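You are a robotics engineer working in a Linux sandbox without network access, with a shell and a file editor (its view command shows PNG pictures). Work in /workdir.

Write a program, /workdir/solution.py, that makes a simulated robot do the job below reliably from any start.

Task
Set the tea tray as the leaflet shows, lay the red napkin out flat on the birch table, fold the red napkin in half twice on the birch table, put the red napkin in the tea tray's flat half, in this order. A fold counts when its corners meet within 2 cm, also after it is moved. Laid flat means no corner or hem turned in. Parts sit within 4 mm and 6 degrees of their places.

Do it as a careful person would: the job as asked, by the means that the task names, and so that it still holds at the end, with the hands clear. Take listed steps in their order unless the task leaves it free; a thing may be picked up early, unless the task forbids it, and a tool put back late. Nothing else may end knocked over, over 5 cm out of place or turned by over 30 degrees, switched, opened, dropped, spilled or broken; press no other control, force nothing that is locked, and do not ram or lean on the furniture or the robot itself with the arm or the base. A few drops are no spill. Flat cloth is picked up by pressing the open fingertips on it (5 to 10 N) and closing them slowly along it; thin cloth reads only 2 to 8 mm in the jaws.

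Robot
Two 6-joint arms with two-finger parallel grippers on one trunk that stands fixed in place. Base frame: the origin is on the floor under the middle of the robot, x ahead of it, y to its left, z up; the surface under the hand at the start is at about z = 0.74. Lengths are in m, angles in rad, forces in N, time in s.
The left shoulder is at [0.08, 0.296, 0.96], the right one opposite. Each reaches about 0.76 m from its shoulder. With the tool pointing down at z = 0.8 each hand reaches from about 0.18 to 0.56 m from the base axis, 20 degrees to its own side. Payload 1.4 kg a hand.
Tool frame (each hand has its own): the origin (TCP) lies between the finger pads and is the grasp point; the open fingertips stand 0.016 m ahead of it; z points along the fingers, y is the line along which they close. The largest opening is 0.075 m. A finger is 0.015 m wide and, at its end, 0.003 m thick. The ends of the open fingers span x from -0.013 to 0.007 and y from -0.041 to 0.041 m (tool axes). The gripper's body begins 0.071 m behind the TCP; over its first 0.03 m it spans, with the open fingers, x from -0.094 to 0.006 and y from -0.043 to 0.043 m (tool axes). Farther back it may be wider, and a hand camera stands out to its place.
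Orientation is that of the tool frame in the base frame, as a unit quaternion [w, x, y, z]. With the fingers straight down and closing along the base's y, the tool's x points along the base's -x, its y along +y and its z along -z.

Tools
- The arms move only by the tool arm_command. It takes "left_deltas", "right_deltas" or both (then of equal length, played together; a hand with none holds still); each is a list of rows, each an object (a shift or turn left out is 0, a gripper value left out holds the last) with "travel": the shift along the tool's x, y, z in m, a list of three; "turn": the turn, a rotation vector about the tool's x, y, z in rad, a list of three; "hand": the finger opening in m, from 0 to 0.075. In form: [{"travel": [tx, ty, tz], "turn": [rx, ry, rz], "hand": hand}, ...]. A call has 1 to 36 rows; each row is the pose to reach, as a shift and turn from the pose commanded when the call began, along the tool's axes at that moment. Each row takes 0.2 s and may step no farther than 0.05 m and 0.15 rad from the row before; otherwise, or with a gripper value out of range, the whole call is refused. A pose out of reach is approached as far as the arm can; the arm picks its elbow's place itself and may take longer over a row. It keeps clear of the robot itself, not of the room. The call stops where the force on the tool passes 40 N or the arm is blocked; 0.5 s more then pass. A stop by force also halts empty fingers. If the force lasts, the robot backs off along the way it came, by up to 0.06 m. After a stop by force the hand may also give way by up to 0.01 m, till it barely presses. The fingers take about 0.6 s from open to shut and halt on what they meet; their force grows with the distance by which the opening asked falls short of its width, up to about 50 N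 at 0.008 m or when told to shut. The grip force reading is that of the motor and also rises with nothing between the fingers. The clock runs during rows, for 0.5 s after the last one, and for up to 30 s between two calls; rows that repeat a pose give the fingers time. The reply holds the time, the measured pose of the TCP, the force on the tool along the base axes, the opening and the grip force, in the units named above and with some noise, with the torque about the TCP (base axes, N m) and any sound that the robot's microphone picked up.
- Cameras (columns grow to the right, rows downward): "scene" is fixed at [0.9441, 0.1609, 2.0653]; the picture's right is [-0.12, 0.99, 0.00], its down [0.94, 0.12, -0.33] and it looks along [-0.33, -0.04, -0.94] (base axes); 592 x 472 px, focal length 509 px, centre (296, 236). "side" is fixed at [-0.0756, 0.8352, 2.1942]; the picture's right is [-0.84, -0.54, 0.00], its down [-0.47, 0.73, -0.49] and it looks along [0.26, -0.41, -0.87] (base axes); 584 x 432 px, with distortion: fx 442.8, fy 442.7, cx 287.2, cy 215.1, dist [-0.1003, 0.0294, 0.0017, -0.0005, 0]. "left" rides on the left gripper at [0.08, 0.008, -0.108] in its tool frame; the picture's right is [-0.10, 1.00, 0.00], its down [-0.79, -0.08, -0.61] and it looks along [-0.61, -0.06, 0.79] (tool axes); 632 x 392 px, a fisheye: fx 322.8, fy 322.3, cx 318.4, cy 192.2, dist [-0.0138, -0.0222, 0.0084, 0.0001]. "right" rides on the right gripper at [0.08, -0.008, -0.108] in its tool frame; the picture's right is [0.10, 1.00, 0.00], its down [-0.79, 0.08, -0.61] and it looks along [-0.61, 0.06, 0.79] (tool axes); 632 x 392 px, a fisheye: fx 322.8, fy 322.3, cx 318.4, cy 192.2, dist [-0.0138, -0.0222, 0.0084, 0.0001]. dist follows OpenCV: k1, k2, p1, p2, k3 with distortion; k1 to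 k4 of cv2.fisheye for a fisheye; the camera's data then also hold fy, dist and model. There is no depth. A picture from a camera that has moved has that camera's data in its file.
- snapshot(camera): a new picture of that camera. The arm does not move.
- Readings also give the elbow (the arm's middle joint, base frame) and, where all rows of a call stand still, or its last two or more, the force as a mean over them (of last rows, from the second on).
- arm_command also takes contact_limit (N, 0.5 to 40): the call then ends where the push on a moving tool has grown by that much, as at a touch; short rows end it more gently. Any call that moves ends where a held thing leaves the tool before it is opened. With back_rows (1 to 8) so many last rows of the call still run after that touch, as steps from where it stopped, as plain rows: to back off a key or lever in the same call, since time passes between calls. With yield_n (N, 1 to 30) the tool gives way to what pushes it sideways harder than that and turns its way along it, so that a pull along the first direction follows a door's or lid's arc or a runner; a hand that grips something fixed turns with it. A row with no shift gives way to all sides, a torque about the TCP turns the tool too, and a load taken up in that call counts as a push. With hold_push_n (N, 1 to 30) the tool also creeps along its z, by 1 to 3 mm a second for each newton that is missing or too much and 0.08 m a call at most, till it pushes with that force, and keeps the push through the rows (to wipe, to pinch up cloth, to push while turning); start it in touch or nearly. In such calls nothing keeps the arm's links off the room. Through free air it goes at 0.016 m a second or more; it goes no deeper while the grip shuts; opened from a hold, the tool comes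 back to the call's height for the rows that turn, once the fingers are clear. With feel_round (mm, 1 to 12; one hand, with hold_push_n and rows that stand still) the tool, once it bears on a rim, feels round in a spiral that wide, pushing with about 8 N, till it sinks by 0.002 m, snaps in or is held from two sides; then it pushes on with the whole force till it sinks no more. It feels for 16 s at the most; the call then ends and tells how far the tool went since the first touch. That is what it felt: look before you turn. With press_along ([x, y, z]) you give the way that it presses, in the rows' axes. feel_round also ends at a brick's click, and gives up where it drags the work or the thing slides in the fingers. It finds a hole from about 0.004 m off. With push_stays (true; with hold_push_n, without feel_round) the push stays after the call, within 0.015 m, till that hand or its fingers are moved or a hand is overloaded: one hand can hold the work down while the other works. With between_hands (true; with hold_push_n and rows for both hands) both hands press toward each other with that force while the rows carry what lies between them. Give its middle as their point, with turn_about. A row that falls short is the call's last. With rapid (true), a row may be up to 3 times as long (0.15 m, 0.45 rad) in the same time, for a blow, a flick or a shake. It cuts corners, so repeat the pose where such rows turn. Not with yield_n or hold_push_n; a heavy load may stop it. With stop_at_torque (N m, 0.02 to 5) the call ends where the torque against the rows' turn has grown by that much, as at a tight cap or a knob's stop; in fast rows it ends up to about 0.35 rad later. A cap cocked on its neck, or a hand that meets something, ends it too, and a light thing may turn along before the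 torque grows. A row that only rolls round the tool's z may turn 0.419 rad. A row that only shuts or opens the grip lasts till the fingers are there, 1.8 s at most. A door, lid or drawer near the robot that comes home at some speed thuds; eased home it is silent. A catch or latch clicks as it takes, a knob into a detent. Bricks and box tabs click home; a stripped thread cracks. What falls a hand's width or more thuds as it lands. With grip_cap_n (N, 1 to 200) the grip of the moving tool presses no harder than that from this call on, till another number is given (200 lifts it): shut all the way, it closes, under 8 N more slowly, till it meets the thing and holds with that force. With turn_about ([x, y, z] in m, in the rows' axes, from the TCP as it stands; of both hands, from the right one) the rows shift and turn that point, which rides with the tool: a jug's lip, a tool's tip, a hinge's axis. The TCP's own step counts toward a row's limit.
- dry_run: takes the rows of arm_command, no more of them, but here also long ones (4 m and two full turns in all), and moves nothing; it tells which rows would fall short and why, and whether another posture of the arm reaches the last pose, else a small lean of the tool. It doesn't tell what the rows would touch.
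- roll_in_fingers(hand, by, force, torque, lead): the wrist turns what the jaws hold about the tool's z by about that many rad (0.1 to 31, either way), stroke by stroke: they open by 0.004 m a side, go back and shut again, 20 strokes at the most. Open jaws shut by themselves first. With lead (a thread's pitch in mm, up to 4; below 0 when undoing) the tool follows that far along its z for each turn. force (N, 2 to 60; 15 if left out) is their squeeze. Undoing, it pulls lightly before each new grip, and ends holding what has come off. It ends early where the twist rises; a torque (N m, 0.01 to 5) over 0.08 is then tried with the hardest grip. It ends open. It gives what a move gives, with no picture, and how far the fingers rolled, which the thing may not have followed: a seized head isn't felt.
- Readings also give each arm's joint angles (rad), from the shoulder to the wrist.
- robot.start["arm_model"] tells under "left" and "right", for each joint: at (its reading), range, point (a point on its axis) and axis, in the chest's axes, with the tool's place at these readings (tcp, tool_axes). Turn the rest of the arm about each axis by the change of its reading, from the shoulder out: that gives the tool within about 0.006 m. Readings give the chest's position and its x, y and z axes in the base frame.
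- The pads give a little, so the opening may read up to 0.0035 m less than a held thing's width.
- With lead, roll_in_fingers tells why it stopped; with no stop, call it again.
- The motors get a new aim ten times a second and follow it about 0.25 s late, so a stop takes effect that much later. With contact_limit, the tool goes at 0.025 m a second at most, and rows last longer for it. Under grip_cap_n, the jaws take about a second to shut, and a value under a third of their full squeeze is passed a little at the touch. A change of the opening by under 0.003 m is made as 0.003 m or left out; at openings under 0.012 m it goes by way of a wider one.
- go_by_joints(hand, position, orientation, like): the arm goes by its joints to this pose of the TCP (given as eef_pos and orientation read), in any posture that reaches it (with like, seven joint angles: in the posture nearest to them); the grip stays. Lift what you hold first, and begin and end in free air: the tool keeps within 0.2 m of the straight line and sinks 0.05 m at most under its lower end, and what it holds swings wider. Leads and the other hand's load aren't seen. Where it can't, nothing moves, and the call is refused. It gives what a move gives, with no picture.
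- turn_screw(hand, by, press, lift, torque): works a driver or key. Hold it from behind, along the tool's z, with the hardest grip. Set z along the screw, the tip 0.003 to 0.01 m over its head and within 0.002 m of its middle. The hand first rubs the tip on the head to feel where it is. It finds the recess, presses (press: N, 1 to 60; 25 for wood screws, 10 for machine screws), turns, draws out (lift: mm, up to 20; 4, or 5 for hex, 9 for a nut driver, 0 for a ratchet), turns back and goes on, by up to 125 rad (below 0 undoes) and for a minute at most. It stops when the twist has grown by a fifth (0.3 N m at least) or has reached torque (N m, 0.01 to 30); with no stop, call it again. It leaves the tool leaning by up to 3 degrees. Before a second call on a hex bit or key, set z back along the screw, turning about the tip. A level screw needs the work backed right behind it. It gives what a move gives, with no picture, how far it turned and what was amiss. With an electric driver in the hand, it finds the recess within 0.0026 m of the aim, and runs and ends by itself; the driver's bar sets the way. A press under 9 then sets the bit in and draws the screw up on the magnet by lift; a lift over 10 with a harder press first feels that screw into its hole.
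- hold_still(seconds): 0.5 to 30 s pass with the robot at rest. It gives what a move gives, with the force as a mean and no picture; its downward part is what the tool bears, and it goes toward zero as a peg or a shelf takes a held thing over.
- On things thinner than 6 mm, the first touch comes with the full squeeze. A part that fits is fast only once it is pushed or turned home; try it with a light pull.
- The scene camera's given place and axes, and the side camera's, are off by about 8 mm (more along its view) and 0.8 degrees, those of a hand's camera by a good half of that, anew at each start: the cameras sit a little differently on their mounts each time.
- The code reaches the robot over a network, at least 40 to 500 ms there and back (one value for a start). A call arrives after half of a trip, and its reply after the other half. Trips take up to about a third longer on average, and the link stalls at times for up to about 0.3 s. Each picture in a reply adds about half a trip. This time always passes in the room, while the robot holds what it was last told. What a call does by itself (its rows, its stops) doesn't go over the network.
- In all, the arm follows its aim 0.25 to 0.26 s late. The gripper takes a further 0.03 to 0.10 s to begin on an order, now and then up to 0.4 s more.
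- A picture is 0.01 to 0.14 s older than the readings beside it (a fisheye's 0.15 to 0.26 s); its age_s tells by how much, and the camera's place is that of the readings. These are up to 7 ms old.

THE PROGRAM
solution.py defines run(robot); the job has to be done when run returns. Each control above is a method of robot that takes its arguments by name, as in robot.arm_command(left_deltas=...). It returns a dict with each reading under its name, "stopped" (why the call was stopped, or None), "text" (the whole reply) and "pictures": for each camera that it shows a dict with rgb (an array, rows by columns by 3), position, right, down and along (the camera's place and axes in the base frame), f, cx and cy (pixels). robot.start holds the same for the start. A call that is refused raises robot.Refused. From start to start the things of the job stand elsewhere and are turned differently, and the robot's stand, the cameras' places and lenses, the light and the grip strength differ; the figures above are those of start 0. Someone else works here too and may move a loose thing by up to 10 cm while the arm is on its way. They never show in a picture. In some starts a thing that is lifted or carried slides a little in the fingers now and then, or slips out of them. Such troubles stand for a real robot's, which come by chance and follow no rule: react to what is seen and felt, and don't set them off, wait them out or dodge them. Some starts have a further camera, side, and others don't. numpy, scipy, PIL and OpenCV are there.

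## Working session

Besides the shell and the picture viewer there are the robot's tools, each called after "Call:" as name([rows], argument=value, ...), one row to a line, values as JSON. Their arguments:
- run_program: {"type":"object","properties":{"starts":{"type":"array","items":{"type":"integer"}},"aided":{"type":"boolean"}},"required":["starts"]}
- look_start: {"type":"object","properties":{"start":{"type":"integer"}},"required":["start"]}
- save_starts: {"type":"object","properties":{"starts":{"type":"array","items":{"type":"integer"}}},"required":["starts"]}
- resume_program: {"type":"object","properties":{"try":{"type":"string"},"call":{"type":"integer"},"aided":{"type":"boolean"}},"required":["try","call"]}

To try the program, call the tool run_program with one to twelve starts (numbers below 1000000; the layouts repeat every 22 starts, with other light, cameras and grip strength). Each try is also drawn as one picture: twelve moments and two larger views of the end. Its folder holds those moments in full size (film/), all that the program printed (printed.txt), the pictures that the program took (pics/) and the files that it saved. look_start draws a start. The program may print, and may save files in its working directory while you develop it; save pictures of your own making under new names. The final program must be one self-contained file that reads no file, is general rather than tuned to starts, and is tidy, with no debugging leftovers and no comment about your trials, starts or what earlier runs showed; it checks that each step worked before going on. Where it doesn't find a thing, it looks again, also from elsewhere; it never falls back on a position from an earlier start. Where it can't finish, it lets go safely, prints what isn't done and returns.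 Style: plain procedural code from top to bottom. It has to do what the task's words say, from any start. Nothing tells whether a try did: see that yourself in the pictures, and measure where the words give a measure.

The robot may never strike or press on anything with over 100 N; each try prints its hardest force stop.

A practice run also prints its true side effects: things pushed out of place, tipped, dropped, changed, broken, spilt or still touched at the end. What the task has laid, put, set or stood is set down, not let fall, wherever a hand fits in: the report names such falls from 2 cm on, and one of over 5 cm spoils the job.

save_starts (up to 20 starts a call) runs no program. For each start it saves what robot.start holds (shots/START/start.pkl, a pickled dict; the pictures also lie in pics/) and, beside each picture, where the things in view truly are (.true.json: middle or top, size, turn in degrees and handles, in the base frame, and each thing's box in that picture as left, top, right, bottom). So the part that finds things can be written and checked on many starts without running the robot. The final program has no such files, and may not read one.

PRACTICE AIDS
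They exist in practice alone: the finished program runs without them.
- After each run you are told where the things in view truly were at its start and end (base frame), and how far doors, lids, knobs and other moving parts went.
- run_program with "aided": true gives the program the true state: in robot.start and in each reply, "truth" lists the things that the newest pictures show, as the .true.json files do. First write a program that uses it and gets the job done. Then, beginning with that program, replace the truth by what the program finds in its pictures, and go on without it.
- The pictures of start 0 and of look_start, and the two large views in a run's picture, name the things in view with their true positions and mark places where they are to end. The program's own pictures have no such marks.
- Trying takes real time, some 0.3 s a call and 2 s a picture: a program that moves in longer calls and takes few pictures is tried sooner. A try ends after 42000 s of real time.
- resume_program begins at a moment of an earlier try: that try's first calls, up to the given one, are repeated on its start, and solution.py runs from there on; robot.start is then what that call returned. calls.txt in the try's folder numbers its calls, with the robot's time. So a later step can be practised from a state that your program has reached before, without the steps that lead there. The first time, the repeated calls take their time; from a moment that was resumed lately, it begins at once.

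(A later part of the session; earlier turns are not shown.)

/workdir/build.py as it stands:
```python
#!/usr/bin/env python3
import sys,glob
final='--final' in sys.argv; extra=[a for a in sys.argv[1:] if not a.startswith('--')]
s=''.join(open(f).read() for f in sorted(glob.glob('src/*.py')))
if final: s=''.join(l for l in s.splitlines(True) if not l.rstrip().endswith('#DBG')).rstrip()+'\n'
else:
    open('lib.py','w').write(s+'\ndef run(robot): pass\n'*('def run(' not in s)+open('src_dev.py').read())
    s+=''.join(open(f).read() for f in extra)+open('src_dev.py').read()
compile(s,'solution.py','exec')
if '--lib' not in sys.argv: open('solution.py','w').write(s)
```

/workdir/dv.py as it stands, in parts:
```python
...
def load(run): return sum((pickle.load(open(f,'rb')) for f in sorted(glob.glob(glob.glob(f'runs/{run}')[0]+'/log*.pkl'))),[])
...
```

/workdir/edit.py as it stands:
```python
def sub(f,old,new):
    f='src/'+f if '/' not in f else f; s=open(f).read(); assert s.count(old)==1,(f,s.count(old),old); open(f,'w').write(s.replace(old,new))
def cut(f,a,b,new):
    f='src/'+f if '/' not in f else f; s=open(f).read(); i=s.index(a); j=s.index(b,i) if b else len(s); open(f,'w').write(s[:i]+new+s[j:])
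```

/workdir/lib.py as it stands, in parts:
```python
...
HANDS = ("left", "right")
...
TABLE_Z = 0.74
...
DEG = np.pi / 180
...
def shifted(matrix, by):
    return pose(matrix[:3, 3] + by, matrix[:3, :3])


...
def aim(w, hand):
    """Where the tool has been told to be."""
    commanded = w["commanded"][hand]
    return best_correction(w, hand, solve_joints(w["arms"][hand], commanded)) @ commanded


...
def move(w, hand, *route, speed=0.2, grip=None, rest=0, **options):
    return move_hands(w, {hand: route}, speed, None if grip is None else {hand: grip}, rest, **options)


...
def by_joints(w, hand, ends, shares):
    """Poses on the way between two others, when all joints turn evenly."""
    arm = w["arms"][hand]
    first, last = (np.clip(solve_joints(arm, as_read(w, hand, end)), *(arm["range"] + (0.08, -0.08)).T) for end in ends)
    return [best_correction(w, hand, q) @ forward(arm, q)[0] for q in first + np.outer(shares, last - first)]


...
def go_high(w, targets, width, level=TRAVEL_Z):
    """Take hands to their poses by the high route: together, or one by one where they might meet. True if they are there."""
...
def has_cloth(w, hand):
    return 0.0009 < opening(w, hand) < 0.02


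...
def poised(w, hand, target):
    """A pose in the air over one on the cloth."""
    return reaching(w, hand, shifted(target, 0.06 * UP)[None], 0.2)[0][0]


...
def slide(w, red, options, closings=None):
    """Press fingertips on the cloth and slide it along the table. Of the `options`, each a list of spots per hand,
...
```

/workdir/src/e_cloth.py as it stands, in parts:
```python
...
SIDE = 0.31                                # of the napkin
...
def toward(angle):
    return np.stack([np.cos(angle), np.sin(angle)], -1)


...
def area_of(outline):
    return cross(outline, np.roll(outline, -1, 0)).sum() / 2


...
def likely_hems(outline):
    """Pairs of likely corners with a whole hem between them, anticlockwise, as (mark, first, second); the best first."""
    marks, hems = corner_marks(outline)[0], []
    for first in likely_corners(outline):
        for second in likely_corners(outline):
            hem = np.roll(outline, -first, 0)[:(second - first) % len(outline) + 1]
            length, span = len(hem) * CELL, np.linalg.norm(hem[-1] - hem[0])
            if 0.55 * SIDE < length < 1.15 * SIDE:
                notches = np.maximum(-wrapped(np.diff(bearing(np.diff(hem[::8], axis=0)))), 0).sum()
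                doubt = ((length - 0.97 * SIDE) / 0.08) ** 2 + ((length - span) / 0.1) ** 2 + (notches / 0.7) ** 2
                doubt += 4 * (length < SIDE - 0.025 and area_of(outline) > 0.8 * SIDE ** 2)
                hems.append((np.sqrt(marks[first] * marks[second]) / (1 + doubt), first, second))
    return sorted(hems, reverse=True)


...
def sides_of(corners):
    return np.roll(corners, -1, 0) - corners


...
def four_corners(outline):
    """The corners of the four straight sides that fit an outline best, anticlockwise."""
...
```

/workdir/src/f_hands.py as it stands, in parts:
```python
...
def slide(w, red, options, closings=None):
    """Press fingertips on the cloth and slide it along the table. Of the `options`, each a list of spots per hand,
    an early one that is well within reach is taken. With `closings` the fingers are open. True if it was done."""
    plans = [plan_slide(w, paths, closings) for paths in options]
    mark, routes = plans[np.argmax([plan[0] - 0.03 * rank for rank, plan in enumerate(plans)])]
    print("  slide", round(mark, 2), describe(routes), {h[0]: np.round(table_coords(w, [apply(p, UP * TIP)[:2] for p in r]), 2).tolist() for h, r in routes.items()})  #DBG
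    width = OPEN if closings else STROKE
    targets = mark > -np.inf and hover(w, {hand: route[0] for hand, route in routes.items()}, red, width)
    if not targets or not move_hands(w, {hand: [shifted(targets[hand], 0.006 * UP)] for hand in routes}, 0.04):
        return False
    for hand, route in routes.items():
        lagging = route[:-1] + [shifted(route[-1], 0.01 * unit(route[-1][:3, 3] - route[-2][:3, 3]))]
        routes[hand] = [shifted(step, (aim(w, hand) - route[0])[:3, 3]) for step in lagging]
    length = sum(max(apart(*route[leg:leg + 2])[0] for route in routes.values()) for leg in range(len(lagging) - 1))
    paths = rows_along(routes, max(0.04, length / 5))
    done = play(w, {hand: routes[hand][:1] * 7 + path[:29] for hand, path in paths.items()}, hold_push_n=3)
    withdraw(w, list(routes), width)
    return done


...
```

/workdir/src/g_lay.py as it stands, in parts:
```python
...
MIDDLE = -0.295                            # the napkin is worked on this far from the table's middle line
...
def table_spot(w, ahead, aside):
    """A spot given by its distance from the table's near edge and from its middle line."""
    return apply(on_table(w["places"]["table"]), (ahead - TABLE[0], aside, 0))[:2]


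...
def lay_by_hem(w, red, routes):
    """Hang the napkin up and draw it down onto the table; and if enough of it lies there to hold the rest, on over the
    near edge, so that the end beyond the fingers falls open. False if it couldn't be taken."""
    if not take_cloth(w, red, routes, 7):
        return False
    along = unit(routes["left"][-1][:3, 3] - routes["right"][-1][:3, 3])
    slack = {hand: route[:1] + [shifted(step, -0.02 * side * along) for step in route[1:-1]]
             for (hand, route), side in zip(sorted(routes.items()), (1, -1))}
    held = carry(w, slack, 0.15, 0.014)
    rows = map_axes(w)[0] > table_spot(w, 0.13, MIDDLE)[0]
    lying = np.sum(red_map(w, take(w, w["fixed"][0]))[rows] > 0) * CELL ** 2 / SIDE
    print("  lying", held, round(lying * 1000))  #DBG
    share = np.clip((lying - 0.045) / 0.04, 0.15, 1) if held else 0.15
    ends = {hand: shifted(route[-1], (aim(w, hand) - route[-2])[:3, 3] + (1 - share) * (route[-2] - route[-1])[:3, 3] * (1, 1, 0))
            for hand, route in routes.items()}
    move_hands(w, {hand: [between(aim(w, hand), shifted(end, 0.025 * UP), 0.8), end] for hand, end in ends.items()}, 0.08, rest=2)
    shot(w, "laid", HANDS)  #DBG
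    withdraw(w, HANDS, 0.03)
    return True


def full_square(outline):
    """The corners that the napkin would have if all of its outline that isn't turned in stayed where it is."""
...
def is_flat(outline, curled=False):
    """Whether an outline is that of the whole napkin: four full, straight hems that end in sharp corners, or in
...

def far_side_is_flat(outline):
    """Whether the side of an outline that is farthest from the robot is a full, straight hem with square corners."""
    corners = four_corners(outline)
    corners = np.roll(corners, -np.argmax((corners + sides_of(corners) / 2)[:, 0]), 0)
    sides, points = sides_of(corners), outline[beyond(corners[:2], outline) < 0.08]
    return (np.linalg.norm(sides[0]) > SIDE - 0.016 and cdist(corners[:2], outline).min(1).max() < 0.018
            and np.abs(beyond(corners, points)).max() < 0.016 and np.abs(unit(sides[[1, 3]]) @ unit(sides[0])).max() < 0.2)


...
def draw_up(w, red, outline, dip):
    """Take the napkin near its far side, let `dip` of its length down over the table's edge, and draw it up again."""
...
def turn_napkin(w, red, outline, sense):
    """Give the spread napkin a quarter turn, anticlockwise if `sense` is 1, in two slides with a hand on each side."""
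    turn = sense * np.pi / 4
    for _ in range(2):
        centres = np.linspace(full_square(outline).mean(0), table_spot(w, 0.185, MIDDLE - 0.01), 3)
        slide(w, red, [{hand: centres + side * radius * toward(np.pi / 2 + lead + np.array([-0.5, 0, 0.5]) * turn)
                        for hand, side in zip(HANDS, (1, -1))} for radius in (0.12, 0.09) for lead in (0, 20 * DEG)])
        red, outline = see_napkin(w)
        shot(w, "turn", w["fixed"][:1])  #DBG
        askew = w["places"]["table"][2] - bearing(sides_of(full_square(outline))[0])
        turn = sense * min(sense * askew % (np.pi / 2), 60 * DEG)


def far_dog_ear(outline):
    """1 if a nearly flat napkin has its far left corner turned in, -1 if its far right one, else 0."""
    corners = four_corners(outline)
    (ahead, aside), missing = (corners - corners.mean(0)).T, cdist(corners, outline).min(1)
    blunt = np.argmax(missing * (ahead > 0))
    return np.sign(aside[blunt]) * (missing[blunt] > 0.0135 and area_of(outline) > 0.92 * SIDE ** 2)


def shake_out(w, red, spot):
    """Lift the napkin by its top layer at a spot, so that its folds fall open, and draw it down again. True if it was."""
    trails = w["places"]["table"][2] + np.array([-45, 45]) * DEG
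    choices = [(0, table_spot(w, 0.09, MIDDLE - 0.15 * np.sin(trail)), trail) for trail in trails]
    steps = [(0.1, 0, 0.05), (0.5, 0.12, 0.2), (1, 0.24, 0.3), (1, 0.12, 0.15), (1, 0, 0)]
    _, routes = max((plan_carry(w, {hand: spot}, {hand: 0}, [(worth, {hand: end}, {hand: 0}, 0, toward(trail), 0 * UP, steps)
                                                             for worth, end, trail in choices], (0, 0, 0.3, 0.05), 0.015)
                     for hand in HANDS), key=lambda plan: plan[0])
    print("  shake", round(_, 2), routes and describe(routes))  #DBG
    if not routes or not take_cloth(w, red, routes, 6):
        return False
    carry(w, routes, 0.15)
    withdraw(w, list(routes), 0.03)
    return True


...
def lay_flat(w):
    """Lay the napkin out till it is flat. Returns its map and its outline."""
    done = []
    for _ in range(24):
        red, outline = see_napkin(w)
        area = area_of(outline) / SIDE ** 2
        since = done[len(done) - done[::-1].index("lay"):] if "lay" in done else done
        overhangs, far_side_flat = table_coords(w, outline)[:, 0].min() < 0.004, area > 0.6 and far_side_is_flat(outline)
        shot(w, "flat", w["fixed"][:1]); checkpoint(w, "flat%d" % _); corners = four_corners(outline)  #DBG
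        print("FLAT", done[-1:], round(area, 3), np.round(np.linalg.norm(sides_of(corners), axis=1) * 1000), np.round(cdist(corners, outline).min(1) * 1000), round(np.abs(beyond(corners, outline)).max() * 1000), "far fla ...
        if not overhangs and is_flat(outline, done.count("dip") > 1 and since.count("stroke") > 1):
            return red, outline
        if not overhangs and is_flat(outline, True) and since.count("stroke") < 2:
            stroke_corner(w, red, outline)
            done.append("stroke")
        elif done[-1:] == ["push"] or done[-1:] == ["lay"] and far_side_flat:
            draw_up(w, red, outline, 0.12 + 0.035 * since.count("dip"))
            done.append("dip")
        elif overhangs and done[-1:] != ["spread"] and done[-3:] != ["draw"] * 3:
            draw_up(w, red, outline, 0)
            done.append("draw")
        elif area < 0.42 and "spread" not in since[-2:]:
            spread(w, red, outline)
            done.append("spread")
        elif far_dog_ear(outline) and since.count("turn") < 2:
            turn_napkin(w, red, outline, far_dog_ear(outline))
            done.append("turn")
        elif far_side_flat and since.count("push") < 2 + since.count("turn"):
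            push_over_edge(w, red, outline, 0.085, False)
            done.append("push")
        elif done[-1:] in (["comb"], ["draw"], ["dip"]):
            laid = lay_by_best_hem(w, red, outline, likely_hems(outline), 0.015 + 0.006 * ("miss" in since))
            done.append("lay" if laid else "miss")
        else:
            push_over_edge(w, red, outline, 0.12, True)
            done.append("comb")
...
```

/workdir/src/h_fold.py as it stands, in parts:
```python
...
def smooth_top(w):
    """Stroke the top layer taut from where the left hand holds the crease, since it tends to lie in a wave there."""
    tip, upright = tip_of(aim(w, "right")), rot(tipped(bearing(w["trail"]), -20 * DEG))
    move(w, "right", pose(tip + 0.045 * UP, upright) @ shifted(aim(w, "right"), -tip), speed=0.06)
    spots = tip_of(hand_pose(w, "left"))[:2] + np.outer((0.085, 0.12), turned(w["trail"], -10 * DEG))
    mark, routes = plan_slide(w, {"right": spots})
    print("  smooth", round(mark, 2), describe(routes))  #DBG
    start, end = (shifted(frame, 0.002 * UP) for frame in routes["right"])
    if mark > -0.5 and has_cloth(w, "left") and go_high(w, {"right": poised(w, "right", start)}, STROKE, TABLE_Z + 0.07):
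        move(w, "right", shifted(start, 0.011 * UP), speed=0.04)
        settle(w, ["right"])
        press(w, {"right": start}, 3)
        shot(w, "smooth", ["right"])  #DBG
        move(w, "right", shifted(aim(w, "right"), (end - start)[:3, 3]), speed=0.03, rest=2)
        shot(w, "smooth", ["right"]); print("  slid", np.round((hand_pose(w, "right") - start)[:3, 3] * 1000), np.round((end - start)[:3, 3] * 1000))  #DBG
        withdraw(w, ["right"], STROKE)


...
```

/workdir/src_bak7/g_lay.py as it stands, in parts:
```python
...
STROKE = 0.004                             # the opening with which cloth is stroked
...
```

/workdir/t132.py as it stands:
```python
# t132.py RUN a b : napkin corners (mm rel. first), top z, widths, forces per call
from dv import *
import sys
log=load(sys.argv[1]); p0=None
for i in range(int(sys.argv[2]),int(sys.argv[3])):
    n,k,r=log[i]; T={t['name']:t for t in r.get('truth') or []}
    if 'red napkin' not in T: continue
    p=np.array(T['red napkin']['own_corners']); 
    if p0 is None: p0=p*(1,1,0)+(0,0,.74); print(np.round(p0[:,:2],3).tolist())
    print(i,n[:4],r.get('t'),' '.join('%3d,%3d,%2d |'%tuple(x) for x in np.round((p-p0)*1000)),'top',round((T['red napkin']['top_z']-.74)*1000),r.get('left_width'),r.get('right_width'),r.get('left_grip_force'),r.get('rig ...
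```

```bash
cd /workdir && cat > e1.py <<'E'
from edit import *
sub('h_fold.py','''    if mark > -0.5 and has_cloth(w, "left") and go_high(w, {"right": poised(w, "right", start)}, STROKE, TABLE_Z + 0.07):''',
'''    over, detour = poised(w, "right", start), np.r_[0.04 * w["trail"], 0.01]
    steps = [shifted(step, detour) for step in by_joints(w, "right", (aim(w, "right"), over), (0.2, 0.4, 0.6, 0.8))]
    if mark > -0.5 and has_cloth(w, "left") and move(w, "right", *steps, over, speed=0.15, grip=STROKE, rest=1):''')
sub('e_cloth.py','area_of(outline) > 0.8 * SIDE ** 2)','area_of(outline) > 0.66 * SIDE ** 2)')
sub('g_lay.py','np.clip((lying - 0.045) / 0.04, 0.15, 1)','np.clip((lying - 0.06) / 0.03, 0.15, 1)')
sub('g_lay.py','''def far_side_is_flat(outline):
    """Whether the side of an outline that is farthest from the robot is a full, straight hem with square corners."""
    corners = four_corners(outline)
    corners = np.roll(corners, -np.argmax((corners + sides_of(corners) / 2)[:, 0]), 0)''','''def side_is_flat(outline, facing):
    """Whether the side of an outline that faces a direction is full and straight, with square corners."""
    corners = four_corners(outline)
    corners = np.roll(corners, -np.argmax((corners + sides_of(corners) / 2) @ toward(facing)), 0)''')
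sub('g_lay.py','''        centres = np.linspace(full_square(outline).mean(0), table_spot(w, 0.185, MIDDLE - 0.01), 3)
        slide(w, red, [{hand: centres + side * radius * toward(np.pi / 2 + lead + np.array([-0.5, 0, 0.5]) * turn)
                        for hand, side in zip(HANDS, (1, -1))} for radius in (0.12, 0.09) for lead in (0, 20 * DEG)])
''','''        centres = np.linspace(outline.mean(0), table_spot(w, 0.185, MIDDLE - 0.01), 3)
        radius = cdist(centres[:1], outline).min() - 0.028
        slide(w, red, [{hand: centres + side * share * radius * toward(np.pi / 2 + lead + np.array([-0.5, 0, 0.5]) * turn)
                        for hand, side in zip(HANDS, (1, -1))} for share in (1, 0.75) for lead in (0, 20 * DEG)])
''')
cut('g_lay.py','def far_dog_ear','def shake_out','''def needed_turn(outline):
    """1 if a fairly spread napkin is turned in only at its far left corner or its left side, -1 if at the right, else 0."""
    corners, area = four_corners(outline), area_of(outline) / SIDE ** 2
    (ahead, aside), missing = (corners - corners.mean(0)).T, cdist(corners, outline).min(1)
    blunt = np.argmax(missing * (ahead > 0))
    if missing[blunt] > 0.0135 and area > 0.92:
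        return np.sign(aside[blunt])
    right, far, left = (int(side_is_flat(outline, facing * np.pi / 2)) for facing in (-1, 0, 1))
    return (right - left) * (area > 0.7 and not far)


''')
sub('g_lay.py','for _ in range(24):','for _ in range(36):')
sub('g_lay.py','area > 0.6 and far_side_is_flat(outline)','''area > 0.55 and side_is_flat(outline, 0)
        sense = needed_turn(outline)''')
sub('g_lay.py','''        elif done[-1:] == ["push"] or done[-1:] == ["lay"] and far_side_flat:
''','''        elif done[-1:] == ["push"] or far_side_flat and (done[-1:] == ["lay"] or area < 0.84 and since.count("dip") < 3):
''')
sub('g_lay.py','''        elif far_dog_ear(outline) and since.count("turn") < 2:
            turn_napkin(w, red, outline, far_dog_ear(outline))
''','''        elif sense and since.count("turn") < 2 and (area > 0.92 or sense < 0 or "lay" in done):
            turn_napkin(w, red, outline, sense)
''')
sub('g_lay.py','''        elif far_side_flat and since.count("push")''','''        elif far_side_flat and area > 0.84 and since.count("push")''')
E
python3 e1.py; ./build.py --lib; sed -n '/^def lay_flat/,$p' src/g_lay.py | grep -v DBG
cat > t158.py <<'E'
from dv import *
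A=pickle.load(open('flats3.pkl','rb'))
for a in A:
    o=a['o']; area=area_of(o)/SIDE**2; over=a['uv'][:,0].min()<.004; far=area>.55 and side_is_flat(o,0)
    if far and area<.84 and a['prev'] not in('lay','push'): print('dip',a['run'][9:],a['c'],round(area,2),'over' if over else '',a['prev'],a['next'],round(a['uv'][:,0].max(),2))
    if not over and area>.92 and needed_turn(o) and not is_flat(o,True): print('turn',needed_turn(o),a['run'][9:],a['c'],round(area,2),a['prev'],a['next'])
E
python3 t158.py
```

```text
def lay_flat(w):
    """Lay the napkin out till it is flat. Returns its map and its outline."""
    done = []
    for _ in range(36):
        red, outline = see_napkin(w)
        area = area_of(outline) / SIDE ** 2
        since = done[len(done) - done[::-1].index("lay"):] if "lay" in done else done
        overhangs, far_side_flat = table_coords(w, outline)[:, 0].min() < 0.004, area > 0.55 and side_is_flat(outline, 0)
        sense = needed_turn(outline)
        if not overhangs and is_flat(outline, done.count("dip") > 1 and since.count("stroke") > 1):
            return red, outline
        if not overhangs and is_flat(outline, True) and since.count("stroke") < 2:
            stroke_corner(w, red, outline)
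            done.append("stroke")
        elif done[-1:] == ["push"] or far_side_flat and (done[-1:] == ["lay"] or area < 0.84 and since.count("dip") < 3):
            draw_up(w, red, outline, 0.12 + 0.035 * since.count("dip"))
            done.append("dip")
        elif overhangs and done[-1:] != ["spread"] and done[-3:] != ["draw"] * 3:
            draw_up(w, red, outline, 0)
            done.append("draw")
        elif area < 0.42 and "spread" not in since[-2:]:
            spread(w, red, outline)
            done.append("spread")
        elif sense and since.count("turn") < 2 and (area > 0.92 or sense < 0 or "lay" in done):
            turn_napkin(w, red, outline, sense)
            done.append("turn")
        elif far_side_flat and area > 0.84 and since.count("push") < 2 + since.count("turn"):
            push_over_edge(w, red, outline, 0.085, False)
            done.append("push")
        elif done[-1:] in (["comb"], ["draw"], ["dip"]):
            laid = lay_by_best_hem(w, red, outline, likely_hems(outline), 0.015 + 0.006 * ("miss" in since))
            done.append("lay" if laid else "miss")
        else:
            push_over_edge(w, red, outline, 0.12, True)
            done.append("comb")
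    raise RuntimeError("the napkin could not be laid flat")
dip 350 442 0.73  dip push 0.35
turn 1.0 359 1035 0.98 draw lay
turn 1.0 359 1110 0.98 draw lay
turn 1.0 397 646 0.99 stroke push
dip 397 682 0.76 over dip draw 0.24
turn 1.0 397 713 1.0 draw lay
turn 1.0 397 787 1.0 draw push
dip 397 822 0.71 over dip draw 0.22
turn 1.0 397 855 1.0 draw push
dip 397 890 0.64 over dip draw 0.2
turn 1.0 397 921 1.0 draw 
dip 403 727 0.7 over dip draw 0.22
turn -1.0 408 864 0.99 draw push
turn -1.0 408 898 1.0 dip push
turn -1.0 408 947 1.0 draw lay
turn 1.0 411 561 0.93 comb lay
turn 1.0 425 627 0.99 draw push
turn 1.0 425 675 0.98 draw push
dip 425 707 0.83 over dip draw 0.25
turn 1.0 425 740 0.99 draw lay
turn 1.0 425 813 0.98 draw push
turn 1.0 425 875 0.99 draw push
dip 441 159 0.84  dip push 0.31
dip 441 195 0.76 over dip draw 0.22
dip 441 260 0.64 over dip draw 0.2
dip 448 248 0.65 over  draw 0.23
dip 448 263 0.65  draw push 0.32
dip 448 296 0.67  dip  0.29
turn 1.0 460 1119 0.97 draw turn
```

```bash
cd /workdir && for a in "144_start441 195" "144_start441 260" "141_start397 682" "141_start397 822" "141_start403 727"; do set -- $a; grep -B6 "^SHOT $2 flat" runs/$1/dbg.txt | grep -v -E 'look|CHECK' | cut -c1-200; done; python3 t132.py 144_start441 245 256 | cut -c1-220
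```

```text
FLAT ['push'] 0.829 [287. 309. 260. 306.] [55.  6.  5.  3.] 41 far flat True
  slide 0.57 {'r': [(-1, 20), (0, 20)]} {'r': [[0.18, -0.3], [0.08, -0.3], [0.27, -0.28]]}
  cloth shift right [-2. -0.] 0.98
  !! 190 331.0 ["right hand out of reach, approached as far as the arm can: row 5 (row 5: the arm can't take that pose from this posture; short by 0.011 m and 0.017 rad)"]
  !! 192 333.2 ["right hand out of reach, approached as far as the arm can: row 1 (row 1: the arm can't take that pose from this posture; short by 0.004 m and 0.0 rad)"]
SHOT 195 flat t 337 open 0.78 top 19 sides [174, 283, 240, 316] diag [391, 318] z [1, 1, -92, 1] w [750, 748]
SHOT 245 flat t 429 open 0.87 top 6 sides [257, 280, 280, 312] diag [427, 368] z [1, -19, -44, 1] w [748, 749]
FLAT ['push'] 0.845 [253. 306. 273. 312.] [3. 5. 4. 4.] 4 far flat True
  slide 0.57 {'r': [(-2, 20), (0, 20)]} {'r': [[0.18, -0.3], [0.05, -0.3], [0.27, -0.28]]}
  cloth shift right [-4. -0.] 0.98
SHOT 260 flat t 457 open 0.65 top 7 sides [203, 299, 229, 315] diag [392, 358] z [1, -107, -118, 1] w [748, 749]
SHOT 665 flat t 1084 open 0.87 top 7 sides [271, 310, 268, 290] diag [422, 383] z [1, -58, -44, 1] w [750, 750]
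FLAT ['push'] 0.856 [257. 306. 276. 314.] [ 4.  5. 16.  4.] 11 far flat True
  slide 0.58 {'r': [(-2, 20), (0, 20)]} {'r': [[0.19, -0.3], [0.08, -0.3], [0.27, -0.28]]}
  cloth shift right [-0. -0.] 0.99
SHOT 682 flat t 1118 open 0.78 top 5 sides [254, 309, 238, 292] diag [402, 374] z [1, -80, -77, 1] w [750, 750]
SHOT 806 flat t 1357 open 0.86 top 6 sides [268, 308, 261, 292] diag [416, 384] z [1, -59, -48, 1] w [748, 750]
FLAT ['push'] 0.848 [258. 308. 269. 313.] [ 4.  5. 17.  2.] 12 far flat True
  slide 0.58 {'r': [(-1, 20), (0, 20)]} {'r': [[0.18, -0.3], [0.08, -0.3], [0.27, -0.28]]}
  cloth shift right [-0. -0.] 0.99
SHOT 822 flat t 1389 open 0.72 top 5 sides [239, 306, 221, 293] diag [389, 366] z [1, -99, -97, 1] w [748, 750]
SHOT 712 flat t 1120 open 0.93 top 14 sides [312, 309, 286, 305] diag [441, 412] z [1, 1, 1, -45] w [749, 749]
FLAT ['push'] 0.907 [264. 304. 305. 312.] [1. 3. 7. 2.] 7 far flat True
  slide 0.48 {'r': [(-3, 30), (0, 30)]} {'r': [[0.19, -0.29], [0.08, -0.29], [0.27, -0.28]]}
  cloth shift right [-0. -0.] 0.99
SHOT 727 flat t 1151 open 0.72 top 14 sides [251, 308, 237, 301] diag [405, 372] z [-80, 1, 1, -113] w [749, 749]
[[0.58, -0.346], [0.329, -0.293], [0.314, -0.015], [0.59, -0.034]]
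245 snap None   0,  0, 1 |   0,  0,-19 |   0,  0,-44 |   0,  0, 1 | top 6 None None None None
246 arm_ 432.7   0,  0, 1 |   0,  0,-19 |   0,  0,-44 |   0,  0, 1 | top 6 0.0748 0.0749 0.0 0.1
247 hold 433.8   0,  0, 1 |   0,  0,-19 |   0,  0,-44 |   0,  0, 1 | top 6 0.0748 0.0749 0.1 0.1
248 hold 434.9   0,  0, 1 |   0,  0,-19 |   0,  0,-44 |   0,  0, 1 | top 6 0.0748 0.0749 0.1 0.1
249 snap None   0,  0, 1 |   0,  0,-19 |   0,  0,-44 |   0,  0, 1 | top 6 None None None None
250 arm_ 437.1   0,  0, 1 |   0,  0,-19 |   0,  0,-44 |   0,  0, 1 | top 6 0.0748 0.0749 0.1 0.1
251 hold 438.2   0,  0, 1 |   0,  0,-19 |   0,  0,-44 |   0,  0, 1 | top 6 0.0748 0.0749 0.1 0.1
252 hold 439.3   0,  0, 1 |   0,  0,-19 |   0,  0,-44 |   0,  0, 1 | top 6 0.0748 0.0749 0.1 0.0
253 arm_ 440.8   0,  0, 1 |   0,  0,-19 |   0,  0,-44 |   0,  0, 1 | top 6 0.0748 0.0749 0.2 0.0
254 arm_ 448.2 -57, 12, 1 |  23,-21,-107 |  14, -1,-118 | -66, 15, 1 | top 7 0.0748 0.0749 0.0 0.1
255 arm_ 449.2 -57, 12, 1 |  23,-21,-107 |  14, -1,-118 | -66, 15, 1 | top 7 0.0748 0.0749 0.0 0.1
```

```bash
cd /workdir && cat > e1.py <<'E'
from edit import *
sub('g_lay.py','''        elif done[-1:] == ["push"] or far_side_flat and (done[-1:] == ["lay"] or area < 0.84 and since.count("dip") < 3):
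            draw_up(w, red, outline, 0.12 + 0.035 * since.count("dip"))
''','''        elif done[-1:] == ["push"] or far_side_flat and (done[-1:] == ["lay"] or doubled and since.count("dip") < 3):
            draw_up(w, red, outline, 0.12 + 0.025 * ("dip" in since) + 0.035 * doubled)
''')
sub('g_lay.py','sense = needed_turn(outline)','sense, doubled = needed_turn(outline), area < 0.84 and not overhangs')
sub('g_lay.py','far_side_flat and area > 0.84 and since','far_side_flat and not doubled and since')
sub('f_hands.py','for hand, path in paths.items()}, hold_push_n=3)','for hand, path in paths.items()}, hold_push_n=4 if closings else 3)')
E
python3 e1.py; ./build.py; python3 -m pyflakes solution.py 2>&1 | head
```

```text
python3.13: No module named pyflakes
```

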